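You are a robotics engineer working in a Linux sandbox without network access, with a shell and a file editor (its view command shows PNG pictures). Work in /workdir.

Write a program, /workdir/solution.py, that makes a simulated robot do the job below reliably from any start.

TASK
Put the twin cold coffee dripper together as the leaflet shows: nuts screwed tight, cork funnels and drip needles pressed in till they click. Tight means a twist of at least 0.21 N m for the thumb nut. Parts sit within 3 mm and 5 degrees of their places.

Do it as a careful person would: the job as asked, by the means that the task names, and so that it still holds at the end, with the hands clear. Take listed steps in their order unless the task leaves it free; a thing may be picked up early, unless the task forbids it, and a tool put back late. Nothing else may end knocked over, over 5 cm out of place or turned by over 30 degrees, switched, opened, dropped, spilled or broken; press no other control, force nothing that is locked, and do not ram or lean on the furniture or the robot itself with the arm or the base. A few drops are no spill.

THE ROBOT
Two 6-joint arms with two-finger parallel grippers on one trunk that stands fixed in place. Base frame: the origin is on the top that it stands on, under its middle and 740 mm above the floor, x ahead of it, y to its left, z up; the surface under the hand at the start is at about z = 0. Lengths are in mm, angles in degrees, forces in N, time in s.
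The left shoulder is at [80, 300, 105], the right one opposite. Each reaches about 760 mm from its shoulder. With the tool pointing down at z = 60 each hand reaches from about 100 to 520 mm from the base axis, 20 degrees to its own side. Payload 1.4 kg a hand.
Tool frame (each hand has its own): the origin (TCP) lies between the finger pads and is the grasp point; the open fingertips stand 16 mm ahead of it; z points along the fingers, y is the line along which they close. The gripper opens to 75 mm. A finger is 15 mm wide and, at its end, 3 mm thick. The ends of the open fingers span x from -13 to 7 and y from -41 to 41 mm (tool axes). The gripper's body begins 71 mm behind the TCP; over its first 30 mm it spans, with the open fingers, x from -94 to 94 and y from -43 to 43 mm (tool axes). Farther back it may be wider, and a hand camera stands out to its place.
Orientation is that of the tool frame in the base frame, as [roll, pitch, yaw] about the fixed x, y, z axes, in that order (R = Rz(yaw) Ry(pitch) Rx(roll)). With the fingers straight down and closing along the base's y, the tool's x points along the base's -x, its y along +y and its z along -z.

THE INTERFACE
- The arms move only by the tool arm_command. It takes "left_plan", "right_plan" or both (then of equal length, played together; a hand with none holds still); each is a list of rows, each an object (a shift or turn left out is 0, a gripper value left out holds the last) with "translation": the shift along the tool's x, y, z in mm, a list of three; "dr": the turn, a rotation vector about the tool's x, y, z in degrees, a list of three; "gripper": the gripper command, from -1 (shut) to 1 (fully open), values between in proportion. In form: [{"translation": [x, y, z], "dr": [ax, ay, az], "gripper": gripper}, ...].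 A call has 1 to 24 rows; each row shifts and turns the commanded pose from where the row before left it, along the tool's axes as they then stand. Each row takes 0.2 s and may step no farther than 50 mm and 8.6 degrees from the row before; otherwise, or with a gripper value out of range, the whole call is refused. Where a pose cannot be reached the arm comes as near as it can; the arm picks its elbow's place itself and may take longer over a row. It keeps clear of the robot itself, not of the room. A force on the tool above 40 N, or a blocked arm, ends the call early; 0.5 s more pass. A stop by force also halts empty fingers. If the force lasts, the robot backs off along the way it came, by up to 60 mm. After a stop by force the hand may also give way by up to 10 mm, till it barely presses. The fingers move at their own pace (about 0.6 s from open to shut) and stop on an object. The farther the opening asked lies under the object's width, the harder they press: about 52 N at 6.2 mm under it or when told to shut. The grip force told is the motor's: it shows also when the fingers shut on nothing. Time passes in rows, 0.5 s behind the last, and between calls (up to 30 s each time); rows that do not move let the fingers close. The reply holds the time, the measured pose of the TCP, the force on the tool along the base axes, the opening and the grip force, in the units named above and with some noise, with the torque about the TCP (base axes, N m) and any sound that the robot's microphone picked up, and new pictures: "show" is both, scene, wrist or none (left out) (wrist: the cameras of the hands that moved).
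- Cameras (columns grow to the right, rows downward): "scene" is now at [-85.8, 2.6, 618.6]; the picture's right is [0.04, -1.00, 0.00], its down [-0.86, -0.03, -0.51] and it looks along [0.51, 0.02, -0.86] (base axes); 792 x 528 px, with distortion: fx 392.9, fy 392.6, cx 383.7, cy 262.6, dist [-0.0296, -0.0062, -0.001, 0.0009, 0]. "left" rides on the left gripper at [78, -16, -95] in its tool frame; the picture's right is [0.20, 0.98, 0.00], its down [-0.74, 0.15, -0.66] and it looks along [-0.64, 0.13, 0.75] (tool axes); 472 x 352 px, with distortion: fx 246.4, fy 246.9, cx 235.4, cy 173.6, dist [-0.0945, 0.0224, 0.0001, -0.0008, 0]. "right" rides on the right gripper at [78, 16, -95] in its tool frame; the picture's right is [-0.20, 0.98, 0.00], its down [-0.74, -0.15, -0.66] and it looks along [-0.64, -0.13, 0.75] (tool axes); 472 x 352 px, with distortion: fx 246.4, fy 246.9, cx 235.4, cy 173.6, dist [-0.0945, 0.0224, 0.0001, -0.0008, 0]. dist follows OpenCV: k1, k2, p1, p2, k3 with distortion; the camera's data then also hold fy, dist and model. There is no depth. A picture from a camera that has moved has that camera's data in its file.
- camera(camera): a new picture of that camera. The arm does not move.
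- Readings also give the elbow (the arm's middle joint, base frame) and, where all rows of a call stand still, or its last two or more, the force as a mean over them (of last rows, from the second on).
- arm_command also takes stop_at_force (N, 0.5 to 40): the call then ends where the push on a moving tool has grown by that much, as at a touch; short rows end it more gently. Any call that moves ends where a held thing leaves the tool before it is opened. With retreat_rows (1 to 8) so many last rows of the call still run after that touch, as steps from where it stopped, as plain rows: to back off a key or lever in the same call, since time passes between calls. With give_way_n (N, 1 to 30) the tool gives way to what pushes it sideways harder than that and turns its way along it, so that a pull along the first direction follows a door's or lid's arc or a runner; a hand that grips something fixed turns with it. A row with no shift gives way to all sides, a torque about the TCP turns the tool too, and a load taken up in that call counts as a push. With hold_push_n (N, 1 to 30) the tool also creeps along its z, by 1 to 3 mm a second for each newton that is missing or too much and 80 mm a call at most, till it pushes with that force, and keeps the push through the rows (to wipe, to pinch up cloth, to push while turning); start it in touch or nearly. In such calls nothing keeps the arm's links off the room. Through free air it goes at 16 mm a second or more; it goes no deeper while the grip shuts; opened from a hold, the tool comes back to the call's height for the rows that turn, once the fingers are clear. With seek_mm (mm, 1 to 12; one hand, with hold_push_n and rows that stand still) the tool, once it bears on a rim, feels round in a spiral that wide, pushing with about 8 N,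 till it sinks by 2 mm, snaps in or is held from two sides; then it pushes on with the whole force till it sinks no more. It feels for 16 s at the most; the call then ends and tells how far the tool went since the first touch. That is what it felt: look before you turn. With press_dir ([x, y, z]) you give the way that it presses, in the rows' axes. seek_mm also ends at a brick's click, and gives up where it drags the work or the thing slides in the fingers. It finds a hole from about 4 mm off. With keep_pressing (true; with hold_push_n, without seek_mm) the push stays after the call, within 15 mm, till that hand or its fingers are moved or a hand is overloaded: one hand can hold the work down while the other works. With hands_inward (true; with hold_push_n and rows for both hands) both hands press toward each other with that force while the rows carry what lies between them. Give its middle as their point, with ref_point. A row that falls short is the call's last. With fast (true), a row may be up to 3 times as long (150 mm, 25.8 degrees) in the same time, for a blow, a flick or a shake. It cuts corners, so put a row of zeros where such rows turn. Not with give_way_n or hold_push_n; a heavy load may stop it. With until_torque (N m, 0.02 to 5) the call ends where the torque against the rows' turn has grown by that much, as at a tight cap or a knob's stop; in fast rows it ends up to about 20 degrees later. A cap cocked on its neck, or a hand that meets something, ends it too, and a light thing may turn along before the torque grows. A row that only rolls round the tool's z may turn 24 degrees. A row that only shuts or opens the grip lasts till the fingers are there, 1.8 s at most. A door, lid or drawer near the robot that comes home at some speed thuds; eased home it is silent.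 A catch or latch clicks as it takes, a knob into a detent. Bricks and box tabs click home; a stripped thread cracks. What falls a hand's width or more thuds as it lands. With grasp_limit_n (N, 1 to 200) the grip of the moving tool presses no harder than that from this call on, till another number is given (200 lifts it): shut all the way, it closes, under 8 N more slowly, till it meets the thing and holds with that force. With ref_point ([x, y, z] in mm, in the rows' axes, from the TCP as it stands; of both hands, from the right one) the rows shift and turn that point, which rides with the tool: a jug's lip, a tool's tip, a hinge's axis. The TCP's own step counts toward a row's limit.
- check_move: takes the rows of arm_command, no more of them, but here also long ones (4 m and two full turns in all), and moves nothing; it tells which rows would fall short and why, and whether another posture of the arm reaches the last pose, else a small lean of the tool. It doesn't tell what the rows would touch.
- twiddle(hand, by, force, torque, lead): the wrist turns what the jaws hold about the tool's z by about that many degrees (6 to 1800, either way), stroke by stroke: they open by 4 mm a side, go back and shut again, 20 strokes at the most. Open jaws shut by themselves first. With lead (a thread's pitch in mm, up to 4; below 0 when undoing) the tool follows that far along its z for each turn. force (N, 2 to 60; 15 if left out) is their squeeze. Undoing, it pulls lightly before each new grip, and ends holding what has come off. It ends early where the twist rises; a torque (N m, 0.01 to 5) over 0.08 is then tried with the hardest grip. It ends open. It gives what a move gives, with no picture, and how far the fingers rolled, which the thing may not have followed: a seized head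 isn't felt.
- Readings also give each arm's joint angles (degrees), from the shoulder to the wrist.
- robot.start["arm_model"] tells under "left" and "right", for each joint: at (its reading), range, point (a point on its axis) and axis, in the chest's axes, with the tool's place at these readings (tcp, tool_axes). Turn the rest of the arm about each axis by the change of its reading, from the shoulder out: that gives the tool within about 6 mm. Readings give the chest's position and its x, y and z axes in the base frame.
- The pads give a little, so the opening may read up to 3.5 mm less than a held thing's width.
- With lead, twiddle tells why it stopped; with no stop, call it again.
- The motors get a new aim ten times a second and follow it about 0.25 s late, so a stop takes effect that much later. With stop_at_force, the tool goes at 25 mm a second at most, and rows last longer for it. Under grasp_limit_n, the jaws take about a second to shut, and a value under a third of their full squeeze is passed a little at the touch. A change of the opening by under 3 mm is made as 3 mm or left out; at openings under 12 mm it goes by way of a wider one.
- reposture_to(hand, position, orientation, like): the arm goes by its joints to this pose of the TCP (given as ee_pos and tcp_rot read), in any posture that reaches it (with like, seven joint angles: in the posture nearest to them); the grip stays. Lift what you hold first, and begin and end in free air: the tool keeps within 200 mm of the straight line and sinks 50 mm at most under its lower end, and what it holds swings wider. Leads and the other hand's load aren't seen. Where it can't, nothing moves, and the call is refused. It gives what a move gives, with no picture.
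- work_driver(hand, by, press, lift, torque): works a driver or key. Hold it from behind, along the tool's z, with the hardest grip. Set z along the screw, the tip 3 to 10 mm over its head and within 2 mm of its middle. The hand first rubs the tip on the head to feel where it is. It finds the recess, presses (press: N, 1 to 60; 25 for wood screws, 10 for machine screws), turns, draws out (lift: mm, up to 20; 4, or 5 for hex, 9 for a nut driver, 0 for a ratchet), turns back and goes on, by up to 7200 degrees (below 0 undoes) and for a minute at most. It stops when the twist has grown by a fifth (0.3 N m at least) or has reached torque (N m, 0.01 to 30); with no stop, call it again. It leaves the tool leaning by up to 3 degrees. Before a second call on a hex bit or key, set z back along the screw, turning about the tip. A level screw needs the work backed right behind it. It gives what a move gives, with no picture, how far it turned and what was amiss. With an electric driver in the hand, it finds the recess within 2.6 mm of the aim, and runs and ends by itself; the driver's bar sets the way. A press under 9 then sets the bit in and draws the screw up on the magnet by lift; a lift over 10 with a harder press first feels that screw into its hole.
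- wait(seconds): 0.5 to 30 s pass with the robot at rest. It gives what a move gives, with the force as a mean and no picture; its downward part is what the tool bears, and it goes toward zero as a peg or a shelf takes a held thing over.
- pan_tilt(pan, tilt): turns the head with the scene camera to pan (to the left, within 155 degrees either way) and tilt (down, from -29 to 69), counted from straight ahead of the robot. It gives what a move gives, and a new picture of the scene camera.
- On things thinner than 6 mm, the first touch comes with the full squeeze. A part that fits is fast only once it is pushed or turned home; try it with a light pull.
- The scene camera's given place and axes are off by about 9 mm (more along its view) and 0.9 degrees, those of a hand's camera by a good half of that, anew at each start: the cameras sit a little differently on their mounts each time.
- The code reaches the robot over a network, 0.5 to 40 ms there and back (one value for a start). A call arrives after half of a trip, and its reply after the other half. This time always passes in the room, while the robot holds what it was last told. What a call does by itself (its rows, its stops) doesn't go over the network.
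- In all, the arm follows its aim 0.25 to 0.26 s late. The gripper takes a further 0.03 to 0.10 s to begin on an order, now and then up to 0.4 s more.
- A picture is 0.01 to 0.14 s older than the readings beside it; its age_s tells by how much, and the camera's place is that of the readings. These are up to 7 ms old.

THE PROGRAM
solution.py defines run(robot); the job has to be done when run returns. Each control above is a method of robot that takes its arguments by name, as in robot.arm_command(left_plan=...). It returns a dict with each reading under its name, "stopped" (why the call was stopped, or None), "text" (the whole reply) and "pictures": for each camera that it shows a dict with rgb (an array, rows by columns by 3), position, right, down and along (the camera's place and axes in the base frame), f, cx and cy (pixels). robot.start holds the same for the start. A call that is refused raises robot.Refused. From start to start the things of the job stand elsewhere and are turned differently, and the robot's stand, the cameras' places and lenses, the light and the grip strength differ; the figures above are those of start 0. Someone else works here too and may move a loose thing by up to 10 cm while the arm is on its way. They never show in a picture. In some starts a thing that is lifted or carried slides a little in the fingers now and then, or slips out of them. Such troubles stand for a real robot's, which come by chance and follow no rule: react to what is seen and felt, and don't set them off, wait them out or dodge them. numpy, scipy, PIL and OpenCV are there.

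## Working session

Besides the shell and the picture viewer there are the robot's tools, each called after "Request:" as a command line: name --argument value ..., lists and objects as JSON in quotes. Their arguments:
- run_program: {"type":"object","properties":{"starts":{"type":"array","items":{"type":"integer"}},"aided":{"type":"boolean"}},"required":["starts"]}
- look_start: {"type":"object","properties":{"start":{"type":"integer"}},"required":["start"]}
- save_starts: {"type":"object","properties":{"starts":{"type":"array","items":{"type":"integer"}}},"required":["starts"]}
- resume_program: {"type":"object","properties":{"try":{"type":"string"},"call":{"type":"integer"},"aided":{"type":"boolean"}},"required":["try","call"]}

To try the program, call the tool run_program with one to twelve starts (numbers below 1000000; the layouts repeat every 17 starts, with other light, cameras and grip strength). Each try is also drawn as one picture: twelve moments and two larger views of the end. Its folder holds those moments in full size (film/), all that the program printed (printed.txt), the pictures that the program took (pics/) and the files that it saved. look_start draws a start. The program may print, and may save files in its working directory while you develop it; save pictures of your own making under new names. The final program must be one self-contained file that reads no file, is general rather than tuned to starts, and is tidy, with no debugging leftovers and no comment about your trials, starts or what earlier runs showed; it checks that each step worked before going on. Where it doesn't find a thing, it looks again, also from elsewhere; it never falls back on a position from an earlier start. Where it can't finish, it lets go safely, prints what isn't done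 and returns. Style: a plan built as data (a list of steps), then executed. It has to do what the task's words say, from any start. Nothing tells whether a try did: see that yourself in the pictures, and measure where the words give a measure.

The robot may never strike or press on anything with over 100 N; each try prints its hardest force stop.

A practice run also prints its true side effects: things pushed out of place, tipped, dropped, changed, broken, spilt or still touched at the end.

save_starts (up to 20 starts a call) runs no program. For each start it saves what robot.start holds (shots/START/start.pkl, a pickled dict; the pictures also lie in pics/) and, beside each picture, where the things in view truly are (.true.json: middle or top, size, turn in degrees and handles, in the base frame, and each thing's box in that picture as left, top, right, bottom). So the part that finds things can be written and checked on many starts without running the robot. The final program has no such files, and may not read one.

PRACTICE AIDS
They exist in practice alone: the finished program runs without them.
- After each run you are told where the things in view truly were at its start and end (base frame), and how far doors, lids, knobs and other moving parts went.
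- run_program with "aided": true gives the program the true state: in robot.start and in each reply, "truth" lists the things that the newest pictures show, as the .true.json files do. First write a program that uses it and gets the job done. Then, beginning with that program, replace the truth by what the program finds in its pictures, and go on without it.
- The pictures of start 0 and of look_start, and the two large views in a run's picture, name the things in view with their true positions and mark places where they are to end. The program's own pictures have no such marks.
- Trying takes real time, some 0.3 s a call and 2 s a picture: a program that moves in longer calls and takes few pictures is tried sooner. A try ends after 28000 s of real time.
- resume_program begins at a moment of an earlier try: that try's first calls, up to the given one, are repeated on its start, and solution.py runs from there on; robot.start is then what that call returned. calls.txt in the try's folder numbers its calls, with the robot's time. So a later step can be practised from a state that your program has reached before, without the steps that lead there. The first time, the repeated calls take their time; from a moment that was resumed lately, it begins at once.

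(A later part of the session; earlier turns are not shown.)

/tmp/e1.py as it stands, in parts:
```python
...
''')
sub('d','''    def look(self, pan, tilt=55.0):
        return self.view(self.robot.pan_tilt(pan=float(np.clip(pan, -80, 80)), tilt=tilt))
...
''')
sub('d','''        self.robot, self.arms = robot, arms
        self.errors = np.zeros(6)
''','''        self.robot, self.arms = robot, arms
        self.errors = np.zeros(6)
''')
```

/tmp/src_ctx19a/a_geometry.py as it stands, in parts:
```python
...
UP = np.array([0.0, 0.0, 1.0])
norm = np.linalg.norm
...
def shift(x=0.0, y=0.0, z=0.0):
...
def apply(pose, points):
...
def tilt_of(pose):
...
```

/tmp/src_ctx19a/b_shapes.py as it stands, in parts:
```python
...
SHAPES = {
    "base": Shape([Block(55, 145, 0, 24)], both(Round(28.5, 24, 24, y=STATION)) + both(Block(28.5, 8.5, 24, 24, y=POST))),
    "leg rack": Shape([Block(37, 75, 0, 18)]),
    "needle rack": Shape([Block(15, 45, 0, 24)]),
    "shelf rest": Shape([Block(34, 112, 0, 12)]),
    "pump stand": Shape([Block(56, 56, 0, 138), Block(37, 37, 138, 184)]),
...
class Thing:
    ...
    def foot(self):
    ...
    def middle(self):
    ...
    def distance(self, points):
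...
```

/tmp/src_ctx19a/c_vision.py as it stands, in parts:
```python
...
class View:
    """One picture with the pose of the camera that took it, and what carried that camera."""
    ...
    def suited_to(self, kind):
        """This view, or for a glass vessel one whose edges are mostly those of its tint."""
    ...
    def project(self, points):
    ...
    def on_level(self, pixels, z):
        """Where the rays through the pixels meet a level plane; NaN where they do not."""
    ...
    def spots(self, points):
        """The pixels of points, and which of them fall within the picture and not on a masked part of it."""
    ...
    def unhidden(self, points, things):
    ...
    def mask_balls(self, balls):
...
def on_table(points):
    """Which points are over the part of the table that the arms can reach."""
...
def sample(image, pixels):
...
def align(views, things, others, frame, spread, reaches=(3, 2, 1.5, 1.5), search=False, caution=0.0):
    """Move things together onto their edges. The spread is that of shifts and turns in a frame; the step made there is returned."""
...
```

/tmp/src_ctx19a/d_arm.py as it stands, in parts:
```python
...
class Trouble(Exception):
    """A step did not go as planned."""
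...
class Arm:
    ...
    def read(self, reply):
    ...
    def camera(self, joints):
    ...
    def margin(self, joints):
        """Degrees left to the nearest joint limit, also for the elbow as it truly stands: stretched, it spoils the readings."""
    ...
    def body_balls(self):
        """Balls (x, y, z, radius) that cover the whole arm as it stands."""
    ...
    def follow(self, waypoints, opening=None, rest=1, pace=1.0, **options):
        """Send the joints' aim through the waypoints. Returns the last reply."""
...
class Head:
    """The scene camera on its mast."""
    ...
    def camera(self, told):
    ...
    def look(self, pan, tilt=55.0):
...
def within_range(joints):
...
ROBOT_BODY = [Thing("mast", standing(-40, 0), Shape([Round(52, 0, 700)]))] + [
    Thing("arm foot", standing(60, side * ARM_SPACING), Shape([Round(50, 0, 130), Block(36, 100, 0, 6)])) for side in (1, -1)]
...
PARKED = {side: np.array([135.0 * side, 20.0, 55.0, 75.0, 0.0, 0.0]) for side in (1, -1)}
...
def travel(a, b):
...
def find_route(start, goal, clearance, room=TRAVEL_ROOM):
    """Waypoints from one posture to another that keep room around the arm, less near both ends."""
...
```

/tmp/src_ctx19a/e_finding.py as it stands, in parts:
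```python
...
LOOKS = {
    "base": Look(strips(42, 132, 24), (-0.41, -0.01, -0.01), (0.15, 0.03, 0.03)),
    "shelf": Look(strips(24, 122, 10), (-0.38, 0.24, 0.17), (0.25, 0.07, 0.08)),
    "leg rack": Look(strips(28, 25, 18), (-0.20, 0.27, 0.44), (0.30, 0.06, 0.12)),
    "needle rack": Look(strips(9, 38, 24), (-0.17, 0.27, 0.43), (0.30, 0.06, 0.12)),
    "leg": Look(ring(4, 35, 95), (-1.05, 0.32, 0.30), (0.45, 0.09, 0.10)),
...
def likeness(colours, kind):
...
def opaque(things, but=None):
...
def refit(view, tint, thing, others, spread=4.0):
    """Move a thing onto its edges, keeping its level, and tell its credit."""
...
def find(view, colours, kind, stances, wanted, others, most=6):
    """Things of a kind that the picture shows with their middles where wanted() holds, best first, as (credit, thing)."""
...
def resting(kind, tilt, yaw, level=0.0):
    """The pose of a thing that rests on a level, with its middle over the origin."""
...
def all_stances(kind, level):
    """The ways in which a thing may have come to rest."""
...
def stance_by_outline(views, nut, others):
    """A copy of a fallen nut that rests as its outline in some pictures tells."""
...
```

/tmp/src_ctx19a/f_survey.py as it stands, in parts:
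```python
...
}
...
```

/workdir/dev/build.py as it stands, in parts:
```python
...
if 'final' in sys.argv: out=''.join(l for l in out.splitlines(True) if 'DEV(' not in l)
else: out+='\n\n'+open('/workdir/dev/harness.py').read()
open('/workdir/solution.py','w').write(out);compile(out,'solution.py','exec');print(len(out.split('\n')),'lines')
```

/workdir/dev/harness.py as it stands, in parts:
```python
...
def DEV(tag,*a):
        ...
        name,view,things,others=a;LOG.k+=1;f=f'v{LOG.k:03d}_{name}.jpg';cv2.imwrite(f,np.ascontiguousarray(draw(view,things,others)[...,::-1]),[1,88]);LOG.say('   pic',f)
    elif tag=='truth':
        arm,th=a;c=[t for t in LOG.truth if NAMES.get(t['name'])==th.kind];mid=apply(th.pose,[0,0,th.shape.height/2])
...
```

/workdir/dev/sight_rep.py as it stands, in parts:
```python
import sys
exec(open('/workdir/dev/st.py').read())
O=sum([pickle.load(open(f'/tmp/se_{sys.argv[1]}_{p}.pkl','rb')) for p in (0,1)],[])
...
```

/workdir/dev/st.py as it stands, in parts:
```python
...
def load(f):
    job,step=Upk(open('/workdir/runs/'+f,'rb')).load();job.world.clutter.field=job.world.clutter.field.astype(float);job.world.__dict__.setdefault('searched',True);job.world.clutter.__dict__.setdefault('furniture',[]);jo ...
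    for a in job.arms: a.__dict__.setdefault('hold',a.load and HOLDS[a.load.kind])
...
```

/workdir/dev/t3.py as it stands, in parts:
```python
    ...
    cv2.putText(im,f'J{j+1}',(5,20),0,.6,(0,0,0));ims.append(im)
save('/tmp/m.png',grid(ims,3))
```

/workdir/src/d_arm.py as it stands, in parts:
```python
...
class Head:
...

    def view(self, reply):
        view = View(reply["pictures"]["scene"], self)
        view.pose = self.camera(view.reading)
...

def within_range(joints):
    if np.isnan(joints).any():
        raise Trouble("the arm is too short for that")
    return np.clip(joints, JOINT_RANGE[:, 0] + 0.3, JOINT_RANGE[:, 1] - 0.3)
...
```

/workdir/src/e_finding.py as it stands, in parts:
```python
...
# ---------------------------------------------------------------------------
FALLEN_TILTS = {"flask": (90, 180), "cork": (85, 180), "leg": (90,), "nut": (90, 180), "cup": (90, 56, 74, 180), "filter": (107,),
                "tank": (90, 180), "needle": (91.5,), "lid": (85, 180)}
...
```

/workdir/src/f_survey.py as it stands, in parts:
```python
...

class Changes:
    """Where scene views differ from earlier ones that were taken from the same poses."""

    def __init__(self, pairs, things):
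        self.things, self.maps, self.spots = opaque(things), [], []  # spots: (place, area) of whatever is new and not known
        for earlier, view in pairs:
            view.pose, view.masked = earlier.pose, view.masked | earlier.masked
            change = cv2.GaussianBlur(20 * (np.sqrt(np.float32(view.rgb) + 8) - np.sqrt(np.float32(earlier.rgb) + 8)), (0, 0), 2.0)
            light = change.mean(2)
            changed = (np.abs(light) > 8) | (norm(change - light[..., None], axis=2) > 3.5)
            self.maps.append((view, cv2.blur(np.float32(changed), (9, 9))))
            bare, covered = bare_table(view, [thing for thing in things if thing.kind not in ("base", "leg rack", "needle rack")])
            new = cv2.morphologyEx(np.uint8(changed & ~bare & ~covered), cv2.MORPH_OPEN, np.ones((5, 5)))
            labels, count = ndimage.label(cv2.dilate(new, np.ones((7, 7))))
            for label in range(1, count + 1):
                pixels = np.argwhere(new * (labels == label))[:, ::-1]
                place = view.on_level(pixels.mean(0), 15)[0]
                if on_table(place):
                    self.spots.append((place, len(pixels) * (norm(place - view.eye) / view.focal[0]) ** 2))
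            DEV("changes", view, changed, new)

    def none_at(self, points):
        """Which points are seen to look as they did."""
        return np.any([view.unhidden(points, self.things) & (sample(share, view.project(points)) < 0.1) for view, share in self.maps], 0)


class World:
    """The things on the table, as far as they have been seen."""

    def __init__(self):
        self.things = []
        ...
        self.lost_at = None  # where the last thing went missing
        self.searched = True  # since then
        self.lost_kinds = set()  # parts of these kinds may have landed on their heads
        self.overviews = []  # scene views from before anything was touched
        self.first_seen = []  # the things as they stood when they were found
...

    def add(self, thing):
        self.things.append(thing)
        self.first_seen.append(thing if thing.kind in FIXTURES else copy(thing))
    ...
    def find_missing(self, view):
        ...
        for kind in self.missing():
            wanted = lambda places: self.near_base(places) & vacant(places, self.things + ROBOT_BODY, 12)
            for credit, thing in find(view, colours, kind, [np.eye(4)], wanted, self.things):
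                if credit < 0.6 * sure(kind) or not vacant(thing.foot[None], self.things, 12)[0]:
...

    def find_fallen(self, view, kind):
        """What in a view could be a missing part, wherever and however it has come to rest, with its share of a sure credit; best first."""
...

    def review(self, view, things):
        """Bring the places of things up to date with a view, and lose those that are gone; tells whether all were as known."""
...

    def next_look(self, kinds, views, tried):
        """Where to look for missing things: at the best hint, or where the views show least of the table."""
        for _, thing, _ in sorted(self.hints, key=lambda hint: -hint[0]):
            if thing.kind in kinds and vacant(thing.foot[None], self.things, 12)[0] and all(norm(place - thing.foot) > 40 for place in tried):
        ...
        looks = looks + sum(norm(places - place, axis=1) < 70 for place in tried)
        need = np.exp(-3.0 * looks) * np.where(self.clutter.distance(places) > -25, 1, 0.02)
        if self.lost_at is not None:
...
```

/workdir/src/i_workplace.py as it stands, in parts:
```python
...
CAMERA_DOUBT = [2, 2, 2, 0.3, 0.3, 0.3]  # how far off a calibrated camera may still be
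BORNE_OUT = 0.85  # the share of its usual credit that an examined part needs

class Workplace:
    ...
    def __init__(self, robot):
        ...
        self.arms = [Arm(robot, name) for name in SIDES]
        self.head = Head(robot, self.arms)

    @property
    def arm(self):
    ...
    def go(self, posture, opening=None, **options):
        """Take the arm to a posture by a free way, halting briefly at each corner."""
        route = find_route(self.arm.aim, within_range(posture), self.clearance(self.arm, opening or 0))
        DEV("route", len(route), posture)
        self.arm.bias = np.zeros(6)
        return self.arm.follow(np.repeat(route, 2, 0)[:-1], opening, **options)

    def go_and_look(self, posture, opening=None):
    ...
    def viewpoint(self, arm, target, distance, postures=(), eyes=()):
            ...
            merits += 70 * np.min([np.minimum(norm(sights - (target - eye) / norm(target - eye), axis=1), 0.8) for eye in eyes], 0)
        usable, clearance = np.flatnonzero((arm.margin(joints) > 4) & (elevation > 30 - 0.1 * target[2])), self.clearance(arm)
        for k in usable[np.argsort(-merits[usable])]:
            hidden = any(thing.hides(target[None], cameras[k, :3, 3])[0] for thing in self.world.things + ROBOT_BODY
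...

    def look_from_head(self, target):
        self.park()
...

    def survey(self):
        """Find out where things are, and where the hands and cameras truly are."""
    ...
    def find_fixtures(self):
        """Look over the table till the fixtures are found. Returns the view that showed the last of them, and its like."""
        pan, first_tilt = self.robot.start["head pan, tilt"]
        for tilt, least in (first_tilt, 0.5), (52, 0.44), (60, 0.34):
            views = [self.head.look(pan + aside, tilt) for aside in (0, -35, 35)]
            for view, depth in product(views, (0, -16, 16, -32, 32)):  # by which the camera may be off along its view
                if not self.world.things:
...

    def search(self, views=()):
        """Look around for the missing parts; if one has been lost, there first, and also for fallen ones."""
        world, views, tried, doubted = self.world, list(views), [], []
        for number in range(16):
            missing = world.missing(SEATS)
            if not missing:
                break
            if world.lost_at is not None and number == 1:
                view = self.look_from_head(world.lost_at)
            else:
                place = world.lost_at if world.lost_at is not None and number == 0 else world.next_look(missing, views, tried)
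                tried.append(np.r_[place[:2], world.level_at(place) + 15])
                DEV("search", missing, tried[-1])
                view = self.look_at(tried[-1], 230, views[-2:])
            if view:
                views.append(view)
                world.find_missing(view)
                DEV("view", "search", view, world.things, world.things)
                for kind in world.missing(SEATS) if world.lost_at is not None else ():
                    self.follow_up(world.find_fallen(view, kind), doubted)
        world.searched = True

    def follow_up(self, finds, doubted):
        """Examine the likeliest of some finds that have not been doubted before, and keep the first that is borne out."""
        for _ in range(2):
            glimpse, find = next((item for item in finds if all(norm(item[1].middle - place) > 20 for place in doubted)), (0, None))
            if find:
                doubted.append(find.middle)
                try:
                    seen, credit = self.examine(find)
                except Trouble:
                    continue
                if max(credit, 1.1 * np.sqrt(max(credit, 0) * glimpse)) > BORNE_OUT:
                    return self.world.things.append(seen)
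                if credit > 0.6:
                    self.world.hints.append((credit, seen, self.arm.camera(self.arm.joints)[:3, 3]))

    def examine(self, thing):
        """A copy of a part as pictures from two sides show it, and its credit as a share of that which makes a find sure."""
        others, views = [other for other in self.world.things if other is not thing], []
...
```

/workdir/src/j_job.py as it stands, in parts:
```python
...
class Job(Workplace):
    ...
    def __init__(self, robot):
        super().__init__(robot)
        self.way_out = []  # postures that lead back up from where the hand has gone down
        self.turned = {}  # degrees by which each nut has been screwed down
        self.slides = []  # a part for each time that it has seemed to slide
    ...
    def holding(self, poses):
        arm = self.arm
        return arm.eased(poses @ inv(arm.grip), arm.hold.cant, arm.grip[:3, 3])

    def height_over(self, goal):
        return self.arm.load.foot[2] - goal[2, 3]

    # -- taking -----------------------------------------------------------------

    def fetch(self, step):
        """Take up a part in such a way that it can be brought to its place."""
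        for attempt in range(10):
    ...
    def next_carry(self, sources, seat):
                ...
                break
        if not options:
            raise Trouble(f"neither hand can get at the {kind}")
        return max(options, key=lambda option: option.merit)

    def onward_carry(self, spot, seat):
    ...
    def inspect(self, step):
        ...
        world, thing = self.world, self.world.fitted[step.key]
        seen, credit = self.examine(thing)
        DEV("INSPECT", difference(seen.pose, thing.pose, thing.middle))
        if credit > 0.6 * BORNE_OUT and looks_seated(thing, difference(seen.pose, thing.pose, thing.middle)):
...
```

```bash
cd /workdir; python3 - <<'EOF'
s=open('/tmp/e1.py').read()
s=s[:s.index("sub('d','''    def look(self, pan")]
exec(s)
between('d','''    def view(self, reply):
        view = View(reply["pictures"]["scene"], self)''','\n\ndef within_range','''    def look(self, aside):
        view = View(self.robot.pan_tilt(pan=self.pan + aside, tilt=self.tilt)["pictures"]["scene"], self)
        view.pose = self.camera(view.reading)
        for arm in self.arms:
            view.mask_balls(arm.body_balls() + [0, 0, 0, 8])
        return view

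    def sweep(self):
        return [self.look(aside) for aside in (0, -35, 35)]
''')
sub('d','''        self.robot, self.arms = robot, arms
        self.errors = np.zeros(6)
''','''        self.robot, self.arms = robot, arms
        self.pan, self.tilt = robot.start["head pan, tilt"]
        self.errors = np.zeros(6)
''')
sub('i','''        pan, first_tilt = self.robot.start["head pan, tilt"]
        for tilt, least in (first_tilt, 0.5), (52, 0.44), (60, 0.34):
            views = [self.head.look(pan + aside, tilt) for aside in (0, -35, 35)]
''','''        for tilt, least in (self.head.tilt, 0.5), (52, 0.44), (60, 0.34):
            self.head.tilt = tilt
            views = self.head.sweep()
''')
between('i','    def look_from_head','    def survey','''    def close_ups(self, thing):
        """Pictures of a part from two sides, as far as a hand's camera gets there."""
        others, views = [other for other in self.world.things if other is not thing], []
        top = np.r_[thing.middle[:2], apply(thing.pose, thing.shape.surface)[:, 2].max() - 2]
        for _ in range(2):
            view = self.look_at(top, 150 + 0.6 * thing.shape.extent, views)
            if view:
                locate_camera(view, others, top, CAMERA_DOUBT)
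                views.append(view)
        return views

''')
between('i','    def search(self',None,'''    def search(self, views=()):
        """Look around for the missing parts. One that has been lost may have fallen, and is where the table looks different."""
        world, views, tried, doubted = self.world, list(views), [], []
        lost = world.lost_at is not None
        if lost and world.missing(SEATS):
            self.park()
            world.changes = Changes(zip(world.overviews, self.head.sweep()), world)
        for number in range(14):
            if not world.missing(SEATS):
                break
            place = world.lost_at if lost and number == 0 else world.next_look(views, tried)
            tried.append(np.r_[place[:2], world.level_at(place) + 15])
            DEV("search", world.missing(SEATS), tried[-1])
            view = self.look_at(tried[-1], 230, views[-2:])
            if view:
                views.append(view)
                world.find_missing(view)
                DEV("view", "search", view, world.things, world.things)
                for kind in world.missing(SEATS) if lost else ():
                    self.follow_up(world.suspects(view, kind), doubted)
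        world.searched, world.changes = True, None

    def follow_up(self, suspects, doubted):
        """Look closely at the likeliest of some suspects that have not been doubted before, and keep the first that is borne out."""
        def fresh(suspect):
            return all(other.kind != suspect.kind or norm((other.middle - suspect.middle) / [1, 1, 0.7]) > 25 for other in doubted)

        for glimpse, suspect in islice((item for item in suspects if fresh(item[1])), 2):
            doubted.append(suspect)
            views = self.close_ups(suspect)
            if views:
                seen, credit = self.world.identify(views, suspect)
                DEV("truth", self.arm, seen)
                [DEV("view", "identify", view, [seen], self.world.things) for view in views]
                if max(credit, 1.1 * np.sqrt(max(credit, 0) * glimpse)) > BORNE_OUT:
                    return self.world.things.append(seen)
                if credit > 0.5:
                    self.world.hints.append((credit, seen, views[-1].eye))
''')
sub('i','''        self.head = Head(robot, self.arms)
''','''        self.head = Head(robot, self.arms)
        self.way_out = []  # postures that lead back from where the hand is going
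''')
sub('j','''        self.way_out = []  # postures that lead back up from where the hand has gone down
''','')
sub('i','''        route = find_route(self.arm.aim, within_range(posture), self.clearance(self.arm, opening or 0))
        DEV("route", len(route), posture)
        self.arm.bias = np.zeros(6)
        return self.arm.follow(np.repeat(route, 2, 0)[:-1], opening, **options)
''','''        arm = self.arm
        route = find_route(arm.aim, within_range(posture), self.clearance(arm, opening or 0))
        DEV("route", len(route), posture)
        back = [*route[::-1], arm.aim]
        self.way_out = np.vstack([np.linspace(a, b, int(travel(a, b) / 35) + 2) for a, b in zip(back, back[1:])])
        arm.bias = np.zeros(6)
        reply = arm.follow(np.repeat(route, 2, 0)[:-1], opening, **options)
        self.way_out = []
        return reply
''')
sub('i','''        usable, clearance = np.flatnonzero((arm.margin(joints) > 4) & (elevation > 30 - 0.1 * target[2])), self.clearance(arm)
''','''        usable = np.flatnonzero((arm.margin(joints) > 4) & (arm.side * joints[:, 0] > -MOST_ACROSS) & (elevation > 30 - 0.1 * target[2]))
        clearance = self.clearance(arm)
''')
sub('i','''BORNE_OUT = 0.85''','''MOST_ACROSS = 60.0  # degrees by which an arm swings towards the mast for a look
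BORNE_OUT = 0.85''')
sub('j','''        seen, credit = self.examine(thing)
''','''        views = self.close_ups(thing)
        if not views:
            return
        seen, credit = world.examine(views, thing)
        DEV("truth", self.arm, seen)
        [DEV("view", "examine", view, [seen], [other for other in world.things if other is not thing]) for view in views]
''')
sub('j','''        if not options:
            raise Trouble(f"neither hand can get at the {kind}")
''','''        if not options:
            self.world.lose(thing)
            raise Trouble(f"neither hand can get at the {kind} where it seems to be")
''')
between('f','class Changes:','class World:','''class Changes:
    """Where scene views differ from earlier ones that were taken from the same poses."""

    def __init__(self, pairs, world):
        self.things, self.maps, self.spots = opaque(world.things), [], []  # spots: (place, area) of whatever is new and not known
        self.vacated = [thing for thing in world.first_seen if thing.kind not in FIXTURES]
        for earlier, view in pairs:
            view.pose, view.masked = earlier.pose, view.masked | earlier.masked
            change = cv2.GaussianBlur(20 * (np.sqrt(np.float32(view.rgb) + 8) - np.sqrt(np.float32(earlier.rgb) + 8)), (0, 0), 2.0)
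            change -= np.median(change[::4, ::4], (0, 1))
            light = change.mean(2)
            changed = (np.abs(light) > 8) | (norm(change - light[..., None], axis=2) > 3.5)
            self.maps.append((view, cv2.blur(np.float32(changed), (11, 11))))
            bare, covered = bare_table(view, [thing for thing in world.things if thing.kind not in ("base", "leg rack", "needle rack")])
            new = cv2.morphologyEx(np.uint8(changed & ~bare & ~covered), cv2.MORPH_OPEN, np.ones((5, 5)))
            labels, count = ndimage.label(cv2.dilate(new, np.ones((7, 7))))
            for label in range(1, count + 1):
                pixels = np.argwhere(new * (labels == label))[:, ::-1]
                place = view.on_level(pixels.mean(0), 15)[0]
                if on_table(place):
                    self.spots.append((place, len(pixels) * (norm(place - view.eye) / view.focal[0]) ** 2))
            DEV("changes", view, changed, new)

    def none_at(self, points):
        """Which points are seen to look as they did, when no part was there."""
        same = [view.unhidden(points, self.things) & (sample(share, view.project(points)) < 0.1) for view, share in self.maps]
        return np.any(same, 0) & np.all([norm((points - thing.middle)[:, :2], axis=1) > 20 for thing in self.vacated], 0)


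''')
sub('f','''        self.searched = True  # since then
''','''        self.searched = True  # since then
        self.changes = None  # while it is searched for
''')
sub('f','''            wanted = lambda places: self.near_base(places) & vacant(places, self.things + ROBOT_BODY, 12)
''','''            wanted = lambda places: self.near_base(places) & vacant(places, self.things + ROBOT_BODY, 12) & self.open_at(places)
''')
sub('f','''    def add(self, thing):
''','''    def open_at(self, points):
        """At which points nothing speaks against a missing part."""
        return ~self.changes.none_at(points) if self.changes else np.ones(len(points), bool)

    def add(self, thing):
''')
between('f','    def find_fallen(self','    def review(','''    def find_fallen(self, view, kind, around, wanted):
        """A missing part however it has come to rest, on the table or on the flat things around a place; as find() tells it."""
        colours = view.colours(self.things)

        def free(middles):
            room = np.min([thing.distance(middles) for thing in self.things + ROBOT_BODY], 0)
            return (room > 3) & view.unhidden(middles, opaque(self.things)) & wanted(middles)

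        finds = find(view, colours, kind, all_stances(kind, 0), free, self.things)
        for flat in self.things:
            top = flat.foot[2] + flat.shape.height
            if flat.kind in FLAT_KINDS and flat.distance(np.r_[around[:2], top]) < 70:
                over = lambda middles: free(middles) & (flat.distance(middles * [1, 1, 0] + top * UP) < 3)
                finds += find(view, colours, kind, all_stances(kind, top), over, self.things, most=3)
        return finds

    def suspects(self, view, kind):
        """What could be a lost part, in a view or among the changes, with its share of a sure credit; best first."""
        finds, tint = self.find_fallen(view, kind, self.lost_at, self.open_at), likeness(view.colours(self.things), kind)
        homes = [self.of_kind(rack)[0].pose @ place for rack in FIXTURES for held, place in FIXTURES[rack][1] if held == kind]
        for pose in homes + [self.seat(kind, place) for place in SEATS[kind].places]:
            if all(norm(pose[:3, 3] - other.foot) > 20 for other in self.of_kind(kind)):
                thing = Thing(kind, pose)
                finds.append((refit(view.suited_to(kind), tint, thing, self.things) or 0.0, thing))
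        finds = [(credit / sure(kind), thing) for credit, thing in finds]
        for place, area in self.changes.spots:
            size = min(area / (0.25 * SHAPES[kind].extent * min(SHAPES[kind].extent, 30)), 1)
            share = 0.6 + 0.25 * size * np.exp(-norm((place - self.lost_at)[:2]) / 400) * (1 if self.clutter.distance(place[None])[0] > -25 else 0.2)
            finds.append((share, Thing(kind, shift(*place[:2], self.level_at(place + 15 * UP)))))
        finds.sort(key=lambda item: -item[0])
        DEV("fallen", kind, [(round(float(credit), 2), thing.middle, round(tilt_of(thing.pose))) for credit, thing in finds[:5]])
        return [(share, thing) for share, thing in finds if share > 0.6]

    def examine(self, views, thing):
        """A copy of a part as some close-ups show it, and its credit as a share of that which makes a find sure."""
        others = [other for other in self.things if other is not thing]
        seen = fit_freely(views, thing, others)
        credit = overall_credit(views, seen, others)
        DEV("examined", thing.kind, thing.middle, tilt_of(thing.pose), seen.middle, tilt_of(seen.pose), credit)
        return seen, credit / sure(thing.kind)

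    def identify(self, views, suspect):
        """Examine a suspect, and the best of the other ways in which its part could rest about there."""
        near = lambda middles: norm((middles - suspect.middle)[:, :2], axis=1) < 50
        rivals = [thing for view in views for _, thing in self.find_fallen(view, suspect.kind, suspect.middle, near)]
        trials = [suspect] + sorted(rivals, key=lambda thing: -overall_credit(views, thing, self.things))[:2]
        if suspect.kind == "nut":
            trials = [stance_by_outline(views, trial, self.things) for trial in trials]
        results = [self.examine(views, trial) for trial in trials]
        return max(results, key=lambda result: result[1] * (1.08 if result is results[0] else 1))

''')
sub('f','''    def next_look(self, kinds, views, tried):
        """Where to look for missing things: at the best hint, or where the views show least of the table."""
''','''    def next_look(self, views, tried):
        """Where to look for missing things: at the best hint, or where the views show least of the table."""
        kinds = self.missing(SEATS)
''')
sub('f','''np.where(self.clutter.distance(places) > -25, 1, 0.02)''','''np.where((self.clutter.distance(places) > -25) & self.open_at(places), 1, 0.01)''')
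sub('e','''"cup": (90, 56, 74, 180)''','''"cup": (90, 56, 180)''')
sub('/workdir/dev/harness.py','''    elif tag=='truth':''','''    elif tag=='changes':
        v,ch,new=a;im=v.rgb.copy();im[ch]=im[ch]*0.6+[0,0,100];im[new>0]=[255,0,0];LOG.k+=1;f=f'v{LOG.k:03d}_changes.jpg';cv2.imwrite(f,np.ascontiguousarray(im[...,::-1]),[1,88]);LOG.say('   pic',f)
    elif tag=='truth':''')
sub('/workdir/dev/st.py',"job.world.__dict__.setdefault('searched',True);","job.world.__dict__.setdefault('searched',True);job.world.__dict__.setdefault('changes',None);")
EOF
grep -n "import" src/a*; grep -n "extent" src/b*; sed -n 1,30p src/h_plan.py >/dev/null; grep -n "world.add\|self.add" src/*
```

```text
7:from contextlib import suppress
8:from copy import copy
9:from dataclasses import dataclass, field, replace
10:from itertools import product
12:import cv2
13:import numpy as np
14:from scipy import ndimage
15:from scipy.optimize import least_squares
16:from scipy.spatial.transform import Rotation
93:        self.extent = norm(points, axis=1).max() + 12
161:        return norm(eye + way * share[:, None] - self.foot, axis=1).min() < self.shape.extent
175:        return np.abs(points - self.foot).max(-1) < self.shape.extent + reach
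src/f_survey.py:247:                self.add(thing)
src/f_survey.py:263:                    self.add(thing)
```

```bash
cd /workdir; export OMP_NUM_THREADS=1 OPENBLAS_NUM_THREADS=1; sed -i 's/^from itertools import product/from itertools import islice, product/' src/a_geometry.py; python3 dev/build.py; head -5 dev/inhand_data.py | cut -c1-250
cat > /tmp/t7.py <<'EOF'
import sys;sys.argv.append('x')
exec(open('/tmp/t3.py').read())
def DEV(tag,*a):
    if tag in('examined','fallen'): print(tag,*a)
def warp(old,new):
    px=np.stack(np.meshgrid(np.arange(792),np.arange(528)),-1).reshape(-1,2)
    m=np.nan_to_num(old.project(new.on_level(px,0)),nan=-9).reshape(528,792,2).astype(np.float32)
    return cv2.remap(old.rgb,m,None,cv2.INTER_LINEAR)
def head(job,f):
    v=View(picture(f),job.head);v.pose=job.head.camera(v.reading)
    for a in job.arms: v.mask_balls(a.body_balls()+[0,0,0,8])
    return v
for run,src,text,o,n,near,pics in(('067_start95','066_start95','fit the left cup','010','412',(382,-276),['400_right','415_right']),('067_start98','066_start98','fit the left cup','011','340',(421,526),['353_left','354_left','357_left','359_left','364_left'])):
    job,step=state_at(run,text);w=job.world
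    cup=min(w.of_kind('cup'),key=lambda t:norm(t.foot[:2]-near));w.lose(cup)
    for a in job.arms: a.joints=PARKED[a.side]
    old,new=(head(job,f'runs/{src}/pics/{k}_scene.png') for k in(o,n))
    old.rgb=warp(old,new);old.pose=new.pose;old.masked=np.uint8(old.rgb.sum(2)==0)
    w.changes=c=Changes([(old,new)],w);print([(p.round().tolist(),round(a)) for p,a in c.spots])
    w.lost_at=max(c.spots,key=lambda s:s[1]*(s[0][0]<580))[0]+[30,20,100]
    V=[hand_view(f'/workdir/runs/{src}/pics/{p}.png',job) for p in pics]
    for v in V:
        t=time.time();S=w.suspects(v,'cup');print(round(time.time()-t,1))
    sp=next(t for s,t in S if t.upright and norm(t.foot[:2]-w.lost_at[:2]+[30,20])<1)
    V=[v for v in V if v.unhidden(sp.middle[None],w.things)[0]];print(len(V))
    t=time.time();seen,cr=w.identify(V[-2:],sp);print(seen.middle,tilt_of(seen.pose),cr,time.time()-t)
    cv2.imwrite(f'/tmp/m_{src}.png',np.hstack([draw(v,[seen],w.things,S=2) for v in V[-2:]])[...,::-1])
EOF
python3 /tmp/t7.py
```

```text
2760 lines
exec(open('/workdir/dev/lib.py').read())
import re
class Upk(pickle.Unpickler):
    def persistent_load(s,p): return None if p[0]=='log' else globals()[p[1]] if p[0]=='cls' else SHAPES[p[1]] if p[0]=='shape' else None
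def nums(s): return np.array([float(x) for x in re.findall(r'-?\d+\.?\d*(?:e-?\d+)?',s)])
[([314.0, -573.0, 15.0], 866), ([611.0, -18.0, 15.0], 3130), ([609.0, 97.0, 15.0], 4175), ([230.0, -555.0, 15.0], 137), ([213.0, -501.0, 15.0], 125), ([298.0, -265.0, 15.0], 2147), ([293.0, -208.0, 15.0], 325), ([391.0, 33.0, 15.0], 967), ([-39.0, 21.0, 15.0], 295)]
fallen cup [(0.83, array([ 298.48, -265.15,   34.  ]), 0), (0.72, array([391.15,  33.02,  61.  ]), 0), (0.71, array([ 292.96, -208.11,   34.  ]), 0), (0.64, array([-39.03,  20.66,  34.  ]), 0), (0.62, array([ 212.54, -501.2 ,   34.  ]), 0)]
11.5
fallen cup [(0.83, array([ 298.48, -265.15,   34.  ]), 0), (0.72, array([391.15,  33.02,  61.  ]), 0), (0.71, array([ 292.96, -208.11,   34.  ]), 0), (0.66, array([ 313.93, -239.39,   31.79]), 56), (0.64, array([-39.03,  20.66,  34.  ]), 0)]
7.0
2
examined cup [ 298.48 -265.15   34.  ] 0.0 [ 309.62 -258.46   33.13] 8.537736462515939e-07 0.12357578769786197
examined cup [ 258.99 -246.05   27.  ] 90.00000054613588 [ 262.02 -248.35   27.21] 90.00000034856481 0.0
examined cup [ 276.35 -236.61   27.  ] 89.99999942284624 [ 261.78 -247.86   24.6 ] 82.87396623216954 0.0
[ 309.62 -258.46   33.13] 8.537736462515939e-07 0.26864301673448254 7.068317413330078
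[([446.0, 775.0, 15.0], 355), ([425.0, 543.0, 15.0], 2717), ([594.0, 370.0, 15.0], 4405), ([222.0, 719.0, 15.0], 194), ([593.0, 254.0, 15.0], 4364), ([374.0, 282.0, 15.0], 723), ([385.0, 135.0, 15.0], 926), ([366.0, -122.0, 15.0], 113), ([362.0, -167.0, 15.0], 85), ([300.0, -138.0, 15.0], 168), ([335.0, -183.0, 15.0], 100), ([251.0, -146.0, 15.0], 175), ([225.0, -127.0, 15.0], 164)]
fallen cup [(1.1, array([354.12, 709.42,  27.  ]), 90), (0.99, array([438.  , 567.19,  27.  ]), 90), (0.83, array([425.16, 542.9 ,  34.  ]), 0), (0.72, array([373.75, 281.76,  61.  ]), 0), (0.71, array([402.62, 715.19,  27.  ]), 90)]
4.5
fallen cup [(0.95, array([428.74, 804.26,  27.  ]), 90), (0.83, array([425.16, 542.9 ,  34.  ]), 0), (0.72, array([373.75, 281.76,  61.  ]), 0), (0.68, array([384.88, 134.72,  61.  ]), 0), (0.64, array([221.84, 718.75,  34.  ]), 0)]
7.7
fallen cup [(1.15, array([598.74, 673.58,  27.  ]), 90), (0.97, array([491.97, 776.68,  27.  ]), 90), (0.9, array([439.13, 566.  ,  27.  ]), 90), (0.84, array([451.89, 578.41,  27.  ]), 90), (0.83, array([425.16, 542.9 ,  34.  ]), 0)]
4.8
fallen cup [(1.0, array([357.28, 691.2 ,  27.  ]), 90), (0.93, array([392.8 , 702.57,  27.  ]), 90), (0.83, array([425.16, 542.9 ,  34.  ]), 0), (0.76, array([423.34, 767.53,  27.  ]), 90), (0.72, array([373.75, 281.76,  61.  ]), 0)]
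6.5
fallen cup [(1.3, array([475.91, 420.49,  31.79]), 56), (0.9, array([482.7 , 195.39,  31.79]), 56), (0.83, array([425.16, 542.9 ,  34.  ]), 0), (0.72, array([373.75, 281.76,  61.  ]), 0), (0.68, array([384.88, 134.72,  61.  ]), 0)]
8.0
5
examined cup [425.16 542.9   34.  ] 0.0 [440.29 542.36  11.05] 9.125032269069045 0.13314094440635427
examined cup [436.53 565.98  27.  ] 89.99999989241412 [436.79 565.46  27.79] 89.999999359198 0.38276055322047126
examined cup [440.72 560.63  27.  ] 90.00000043705771 [443.7  557.19  31.52] 90.00000188497907 0.18098126544162443
[436.79 565.46  27.79] 89.999999359198 0.8320881591749375 7.789003372192383
```

View /tmp/m_066_start95.png

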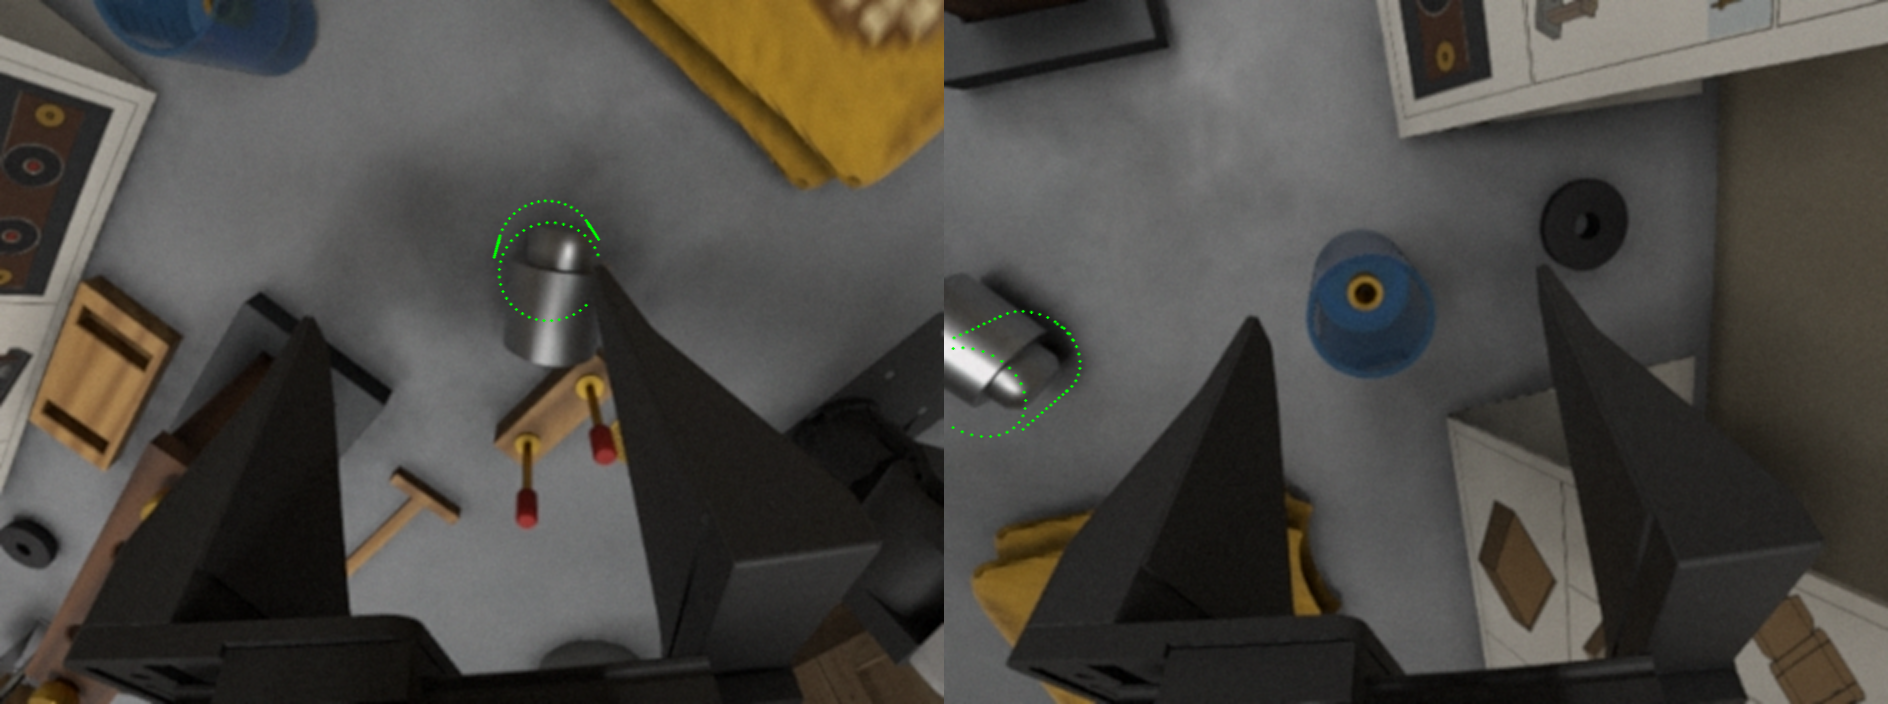

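```bash
cd /workdir; export OMP_NUM_THREADS=1 OPENBLAS_NUM_THREADS=1; cat /tmp/t4.py; python3 /tmp/t4.py; sed -n 120,283p src/c_vision.py; grep -n '"cup"' src/b*
```

```text
import sys;sys.argv.append('x')
exec(open('/tmp/t3.py').read())
CASES=(('067_start95','066_start95',(382,-276),(287,-255),['400_right','415_right']),('067_start98','066_start98',(421,526),(449,557),['353_left','354_left','357_left','359_left','364_left']))
for run,src,near,true,pics in CASES:
    job,step=state_at(run,'fit the left cup');w=job.world
    cup=min(w.of_kind('cup'),key=lambda t:norm(t.foot[:2]-near));w.lose(cup)
    y0={'95':20,'98':270}[run[-2:]];tp=apply(w.base.pose,np.array([true[0]-370,true[1]-y0,0.]))
    for p in pics:
        v=hand_view(f'/workdir/runs/{src}/pics/{p}.png',job);col=v.colours(w.things);tint=likeness(col,'cup')
        best=[]
        for yaw in range(0,360,15):
            t=Thing('cup',shift(*tp[:2])@resting('cup',90,yaw))
            if len(v.visible_edges(t,opaque(w.things))[0])<5: continue
            align([v],[t],opaque(w.things),shift(*t.middle),[5,5,3,0,0,5],search=True)
            best.append((v.bears_out(t,opaque(w.things)),yaw,t))
        if not best: continue
        b,yaw,t=max(best,key=lambda x:x[0]);pr=apply(t.pose,LOOKS['cup'].probes);P,Dr=t.edges(v.eye,4)
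        print(p,yaw,t.middle-tp,'bears',round(b,2),'credit',credit_for(v,tint,t,opaque(w.things)),'colour',sample(tint,v.project(pr)).mean().round(2),'align',v.alignment(P,v.normals(P,Dr)).mean().round(2),np.percentile(sample(col,v.project(pr)),[10,50,90],0).T.round(3).tolist())
        im=draw(v,[t],w.things,4);c=((v.project(t.middle))*4).astype(int);c=np.clip(c,[220,220],[1888-220,1408-220]);cv2.imwrite(f'/tmp/f_{p}.png',im[c[1]-220:c[1]+220,c[0]-220:c[0]+220,::-1])
400_right 225 [-0.65 -2.45 28.07] bears 0.42 credit 0.3931235674535153 colour 0.75 align 0.31 [[-0.713, -0.427, 0.263], [0.001, 0.023, 0.041], [0.006, 0.019, 0.067]]
415_right 90 [-12.97  11.51  29.65] bears 0.29 credit 0.26330894158616086 colour 0.63 align 0.23 [[-0.387, -0.122, 0.721], [-0.001, 0.01, 0.026], [-0.008, 0.008, 0.038]]
353_left 120 [-2.22  2.36 27.49] bears 0.53 credit 0.4610034585021884 colour 0.55 align 0.64 [[-0.628, -0.417, 0.401], [-0.0, 0.029, 0.046], [-0.012, 0.052, 0.098]]
354_left 135 [-8.2   5.88 23.02] bears 0.26 credit 0.23588925005000494 colour 0.67 align 0.34 [[-0.525, -0.418, 0.579], [-0.002, 0.01, 0.034], [-0.004, 0.012, 0.029]]
357_left 150 [-1.66  1.35 26.73] bears 0.49 credit 0.4427124839949876 colour 0.66 align 0.57 [[-0.521, -0.198, 0.462], [-0.002, 0.009, 0.02], [-0.013, 0.018, 0.039]]
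359_left 150 [-3.49  1.31 27.53] bears 0.48 credit 0.43156087954873545 colour 0.65 align 0.51 [[-0.506, -0.401, 0.568], [0.022, 0.035, 0.044], [0.027, 0.05, 0.08]]
364_left 240 [ 7.87  4.3  30.06] bears 0.27 credit 0.2495163308441788 colour 0.77 align 0.36 [[-0.351, -0.178, 0.455], [-0.001, 0.01, 0.027], [0.0, 0.01, 0.048]]
        """Strength of the edge across the normals at some steps along them, less what runs the other way."""
        pixels, normals = pixels[:, None], normals[:, None]
        gx, gy = (sample(image, pixels + normals * steps[:, None]) * sample(self.gain, pixels) for image in self.gradient)
        nx, ny = normals[..., :1], normals[..., 1:]
        across, along = (np.sqrt((g * g).mean(-1)) for g in (gx * nx + gy * ny, gx * ny - gy * nx))
        return across - 0.5 * along

    def edges(self, thing, pixel_spacing=3.0):
        return thing.edges(self.eye, np.clip(pixel_spacing * norm(thing.foot - self.eye) / self.focal[0], 1.0, 12.0))

    def visible_edges(self, thing, others, pixel_spacing=3.0):
        points, directions = self.edges(thing, pixel_spacing)
        keep = self.unhidden(points, [other for other in others if other is not thing])
        return points[keep], directions[keep]

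    def nearest_edges(self, points, normals, reach):
        """Offsets in pixels from the points to the nearest strong edges, and their strengths."""
        steps = np.arange(-reach - 0.5, reach + 0.6, 0.5)
        profile = self.contrast(self.project(points), normals, steps)
        peaks = (profile[:, 1:-1] >= profile[:, :-2]) & (profile[:, 1:-1] > profile[:, 2:])
        merit = peaks * np.minimum(profile[:, 1:-1], 12) * np.exp(-((steps[1:-1] / reach) ** 2))
        best, rows = merit.argmax(1) + 1, np.arange(len(points))
        before, top, after = (profile[rows, best + k] for k in (-1, 0, 1))
        offsets = steps[best] + 0.25 * (before - after) / np.minimum(before - 2 * top + after, -1e-6)
        return np.clip(offsets, -reach, reach), np.where(merit.max(1) > 0, top, 0)

    def evidence(self, points, directions, reach):
        """Normal equations for a small motion of the points in the camera's frame."""
        if not len(points):
            return np.zeros((6, 6)), np.zeros(6)
        normals = self.normals(points, directions)
        offsets, strengths = self.nearest_edges(points, normals, reach)
        local = apply(inv(self.pose), points)
        pixels = self.to_pixels(local)
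        slope = np.stack([((self.to_pixels(local + 0.01 * axis) - pixels) * normals).sum(1) / 0.01 for axis in np.eye(3)], 1)
        jacobian = np.c_[slope, np.radians(np.cross(local, slope))]
        weights = np.clip(strengths - FAINT_EDGE, 0, 3) / 3 / (1 + (offsets / max(0.4, reach / 3)) ** 2)
        return jacobian.T @ (jacobian * weights[:, None]), jacobian.T @ (weights * offsets)

    def agreement(self, thing, others, reach=1.0):
        """Share of the thing's visible edges that the picture bears out, and how many there are."""
        points, directions = self.visible_edges(thing, others)
        if not len(points):
            return 0.0, 0
        offsets, strengths = self.nearest_edges(points, self.normals(points, directions), reach + 1)
        return float(np.mean((np.abs(offsets) < reach) & (strengths > 2 * FAINT_EDGE))), len(points)

    def alignment(self, points, normals, grain=None):
        """From -1 to 1, how well the picture's edges run across the normals at each of a stack of point sets."""
        pixels, shown = self.spots(points)
        return shown * (sample(self.grain if grain is None else grain, pixels) * doubled(normals)).sum(-1)

    def bears_out(self, thing, others):
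        """From 0 to 1, how well a thing's edges match those of the picture in place and direction."""
        points, directions = self.visible_edges(thing, others)
        if not len(points):
            return 0.0
        return max(0.0, self.alignment(points, self.normals(points, directions)).mean()) * np.sqrt(self.agreement(thing, others)[0])

    def tinting(self, thing, others):
        """From -1 to 1, along how much of a glass vessel's edges its tint grows towards its middle."""
        points, directions = self.visible_edges(thing, others)
        pixels, normals = self.project(points), self.normals(points, directions)
        inward = (normals * np.sign(((self.project(thing.middle) - pixels) * normals).sum(1, keepdims=True)))[:, None]
        across = pixels[:, None] + inward * np.arange(-3.0, 4.0)[:, None]
        slopes = np.stack([sample(gradient, across)[..., 0] for gradient in self.gradient], -1)
        return np.tanh((slopes * inward).sum((1, 2)) / 8).sum() / max(len(points), 0.7 * len(self.edges(thing)[0]))

    def support(self, thing, others):
        """How many more points of a thing's edges the picture speaks for than against, allowing them a pixel's play."""
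        points, directions = self.visible_edges(thing, others)
        normals, pixels = self.normals(points, directions), self.project(points)
        best = np.max([(sample(self.grain, pixels + step * normals) * doubled(normals)).sum(-1) for step in (-1.2, 0, 1.2)], 0)
        return (np.clip(1.3 * best, -0.3, 1) - 0.4).sum()

    def rate(self, points, directions, frame, steps, blur):
        """How well edge points lie on the blurred edges of the picture after each of some steps for nudge() in a frame."""
        grain = cv2.GaussianBlur(self.grain * ((self.masked == 0) | (blur < 1.2))[..., None], (0, 0), blur)
        normals, local, rates = self.normals(points, directions), apply(inv(frame), points), []
        for some in np.array_split(steps, len(steps) // 200 + 1):
            turns = frame[:3, :3] @ Rotation.from_rotvec(some[:, 3:], degrees=True).as_matrix()
            moved = local @ turns.transpose(0, 2, 1) + apply(frame, some[:, :3])[:, None]
            rates.append(self.alignment(moved, normals, grain).sum(1))
        return np.concatenate(rates)


FAINT_EDGE = 0.7


def doubled(normals):
    return np.c_[normals[:, 0] ** 2 - normals[:, 1] ** 2, 2 * normals[:, 0] * normals[:, 1]]


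def on_table(points):
    """Which points are over the part of the table that the arms can reach."""
    with np.errstate(invalid="ignore"):
        return (points[..., 0] > -70) & (points[..., 0] < 780) & (np.abs(points[..., 1]) < 820)


def sample(image, pixels):
    flat = np.ascontiguousarray(pixels, np.float32).reshape(-1, 2)
    padded = np.resize(flat, (len(flat) // 1024 + 1, 1024, 2))
    values = cv2.remap(image, padded, None, cv2.INTER_LINEAR, borderMode=cv2.BORDER_REPLICATE)
    return values.reshape(padded.shape[0] * 1024, -1)[:len(flat)].reshape(pixels.shape[:-1] + image.shape[2:])


def adjust(pairs, others, assign, spread, reaches, start=None):
    """Fit parameters so that things lie on their edges in the pictures.

    pairs lists (view, thing); assign(values) sets the poses of both from the parameters,
    whose prior is zero with the given spread. Returns their values.
    """
    spread = np.asarray(spread, float)
    values = np.zeros(len(spread)) if start is None else np.array(start, float)

    def relative(trial):
        assign(trial)
        return inv([view.pose for view, thing in pairs]) @ [thing.pose for view, thing in pairs]

    for reach in reaches:
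        back = inv(relative(values))
        motions = np.array([relative(values + 1e-3 * unit) @ back for unit in np.eye(len(values))])
        spin = np.degrees(motions[..., [2, 0, 1], [1, 2, 0]] - motions[..., [1, 2, 0], [2, 0, 1]]) / 2
        slopes = np.concatenate([motions[..., :3, 3], spin], -1) / 1e-3
        assign(values)
        matrix, vector = np.diag(spread ** -2), -values * spread ** -2
        for k, (view, thing) in enumerate(pairs):
            information, pull = view.evidence(*view.visible_edges(thing, others), reach)
            matrix += slopes[:, k] @ information @ slopes[:, k].T
            vector += slopes[:, k] @ pull
        values = values + np.linalg.solve(matrix, vector)
    assign(values)
    return values


def best_step(views, things, others, frame, spread, caution=0.0):
    """Search, from blurred to sharp, for the nudge() in a frame that puts the things' edges on those of the pictures.

    With caution, a step as long as the spread has to match better than none by that share.
    """
    edges = [np.vstack([np.hstack(view.visible_edges(thing, others, 5)) for thing in things]) for view in views]
    edges = [lines[::len(lines) // 350 + 1] for lines in edges]
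    random, count = np.random.default_rng(0), min(2500, 12 ** np.count_nonzero(spread))
    steps = random.normal(size=(count, 6)) * spread
    for blur in (5, 4, 3, 2, 1.5, 1):
        rates = sum(view.rate(lines[:, :3], lines[:, 3:], frame, steps, blur) for view, lines in zip(views, edges))
        rates = rates - caution * np.abs(rates) * ((steps / np.maximum(spread, 1e-9)) ** 2).sum(1)
        best = steps[np.argsort(-rates)[:10 + count // 100]]
        scatter = random.normal(size=(count // 4 + 30, len(best))) @ (best - best.mean(0)) * 0.6 / np.sqrt(len(best))
        jitter = random.normal(size=scatter.shape) * spread * 0.02 * blur
        steps = np.vstack([best, best[random.integers(len(best), size=len(scatter))] + scatter + jitter])
    return best[0] * (rates.max() > 0)


def align(views, things, others, frame, spread, reaches=(3, 2, 1.5, 1.5), search=False, caution=0.0):
    """Move things together onto their edges. The spread is that of shifts and turns in a frame; the step made there is returned."""
    poses, spread = [thing.pose for thing in things], np.asarray(spread, float)

    def assign(step):
        for thing, pose in zip(things, poses):
            thing.pose = frame @ nudge(step) @ inv(frame) @ pose

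    start = best_step(views, things, others, frame, spread, caution) if search else None
    return adjust([(view, thing) for view in views for thing in things], others, assign, np.maximum(spread, 1e-3), reaches, start)
108:    "cup": Shape([Round(27, 18, 68, 23.6), Round(16.2, 0, 18)]),
```

```bash
cd /workdir; export OMP_NUM_THREADS=1 OPENBLAS_NUM_THREADS=1; cat > /tmp/t8.py <<'EOF'
import sys;sys.argv.append('x')
exec(open('/tmp/t3.py').read())
job,step=state_at('067_start95','fit the left cup');w=job.world
cup=min(w.of_kind('cup'),key=lambda t:norm(t.foot[:2]-(382,-276)));w.lose(cup)
tp=apply(w.base.pose,np.array([287-370,-255-20,0.]));print(tp,[(t.kind,t.foot.round()) for t in w.things if norm(t.foot-tp)<130])
v=hand_view('/workdir/runs/066_start95/pics/400_right.png',job)
F=w.find_fallen(v,'cup',tp,lambda m:norm((m-[298,-265,0])[:,:2],axis=1)<50)
for c,t in F: print(round(c,2),t.middle,tilt_of(t.pose),t.pose[:3,2])
tint=likeness(v.colours(w.things),'cup')
t=Thing('cup',shift(*tp[:2])@resting('cup',90,225));align([v],[t],opaque(w.things),shift(*t.middle),[5,5,3,0,0,5],search=True);print(t.middle,t.pose[:3,2],apply(t.pose,LOOKS['cup'].probes.mean(0)))
cv2.imwrite('/tmp/m.png',np.hstack([draw(v,[x for c,x in F[:3]],w.things,3)[200:700,500:1100],draw(v,[t],w.things,3)[200:700,500:1100],cv2.resize(np.uint8(255*tint),None,fx=3,fy=3)[200:700,500:1100,None].repeat(3,2)])[...,::-1])
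EOF
python3 /tmp/t8.py
```

```text
[ 293.09 -245.38   -0.  ] [('needle rack', array([ 236., -186.,   -0.])), ('needle', array([ 236., -158.,    8.])), ('needle', array([ 235., -213.,    8.]))]
0.49 [ 258.99 -246.05   27.  ] 90.00000054613588 [ 0.87  0.5  -0.  ]
0.32 [ 276.35 -236.61   27.  ] 89.99999942284624 [-0.8 -0.6  0. ]
0.15 [ 291.35 -230.33   31.79] 55.9999998886868 [-0.64  0.53  0.56]
0.15 [ 297.51 -212.32   31.79] 55.99999976438541 [ 0.65 -0.52  0.56]
0.13 [ 308.39 -222.23   31.79] 55.9999999766912 [-0.64 -0.53  0.56]
0.13 [ 292.39 -221.6    27.  ] 89.99999981728833 [0.49 0.87 0.  ]
[ 292.44 -247.83   28.07] [-0.59  0.81 -0.  ] [ 287.43 -240.96   28.05]
```

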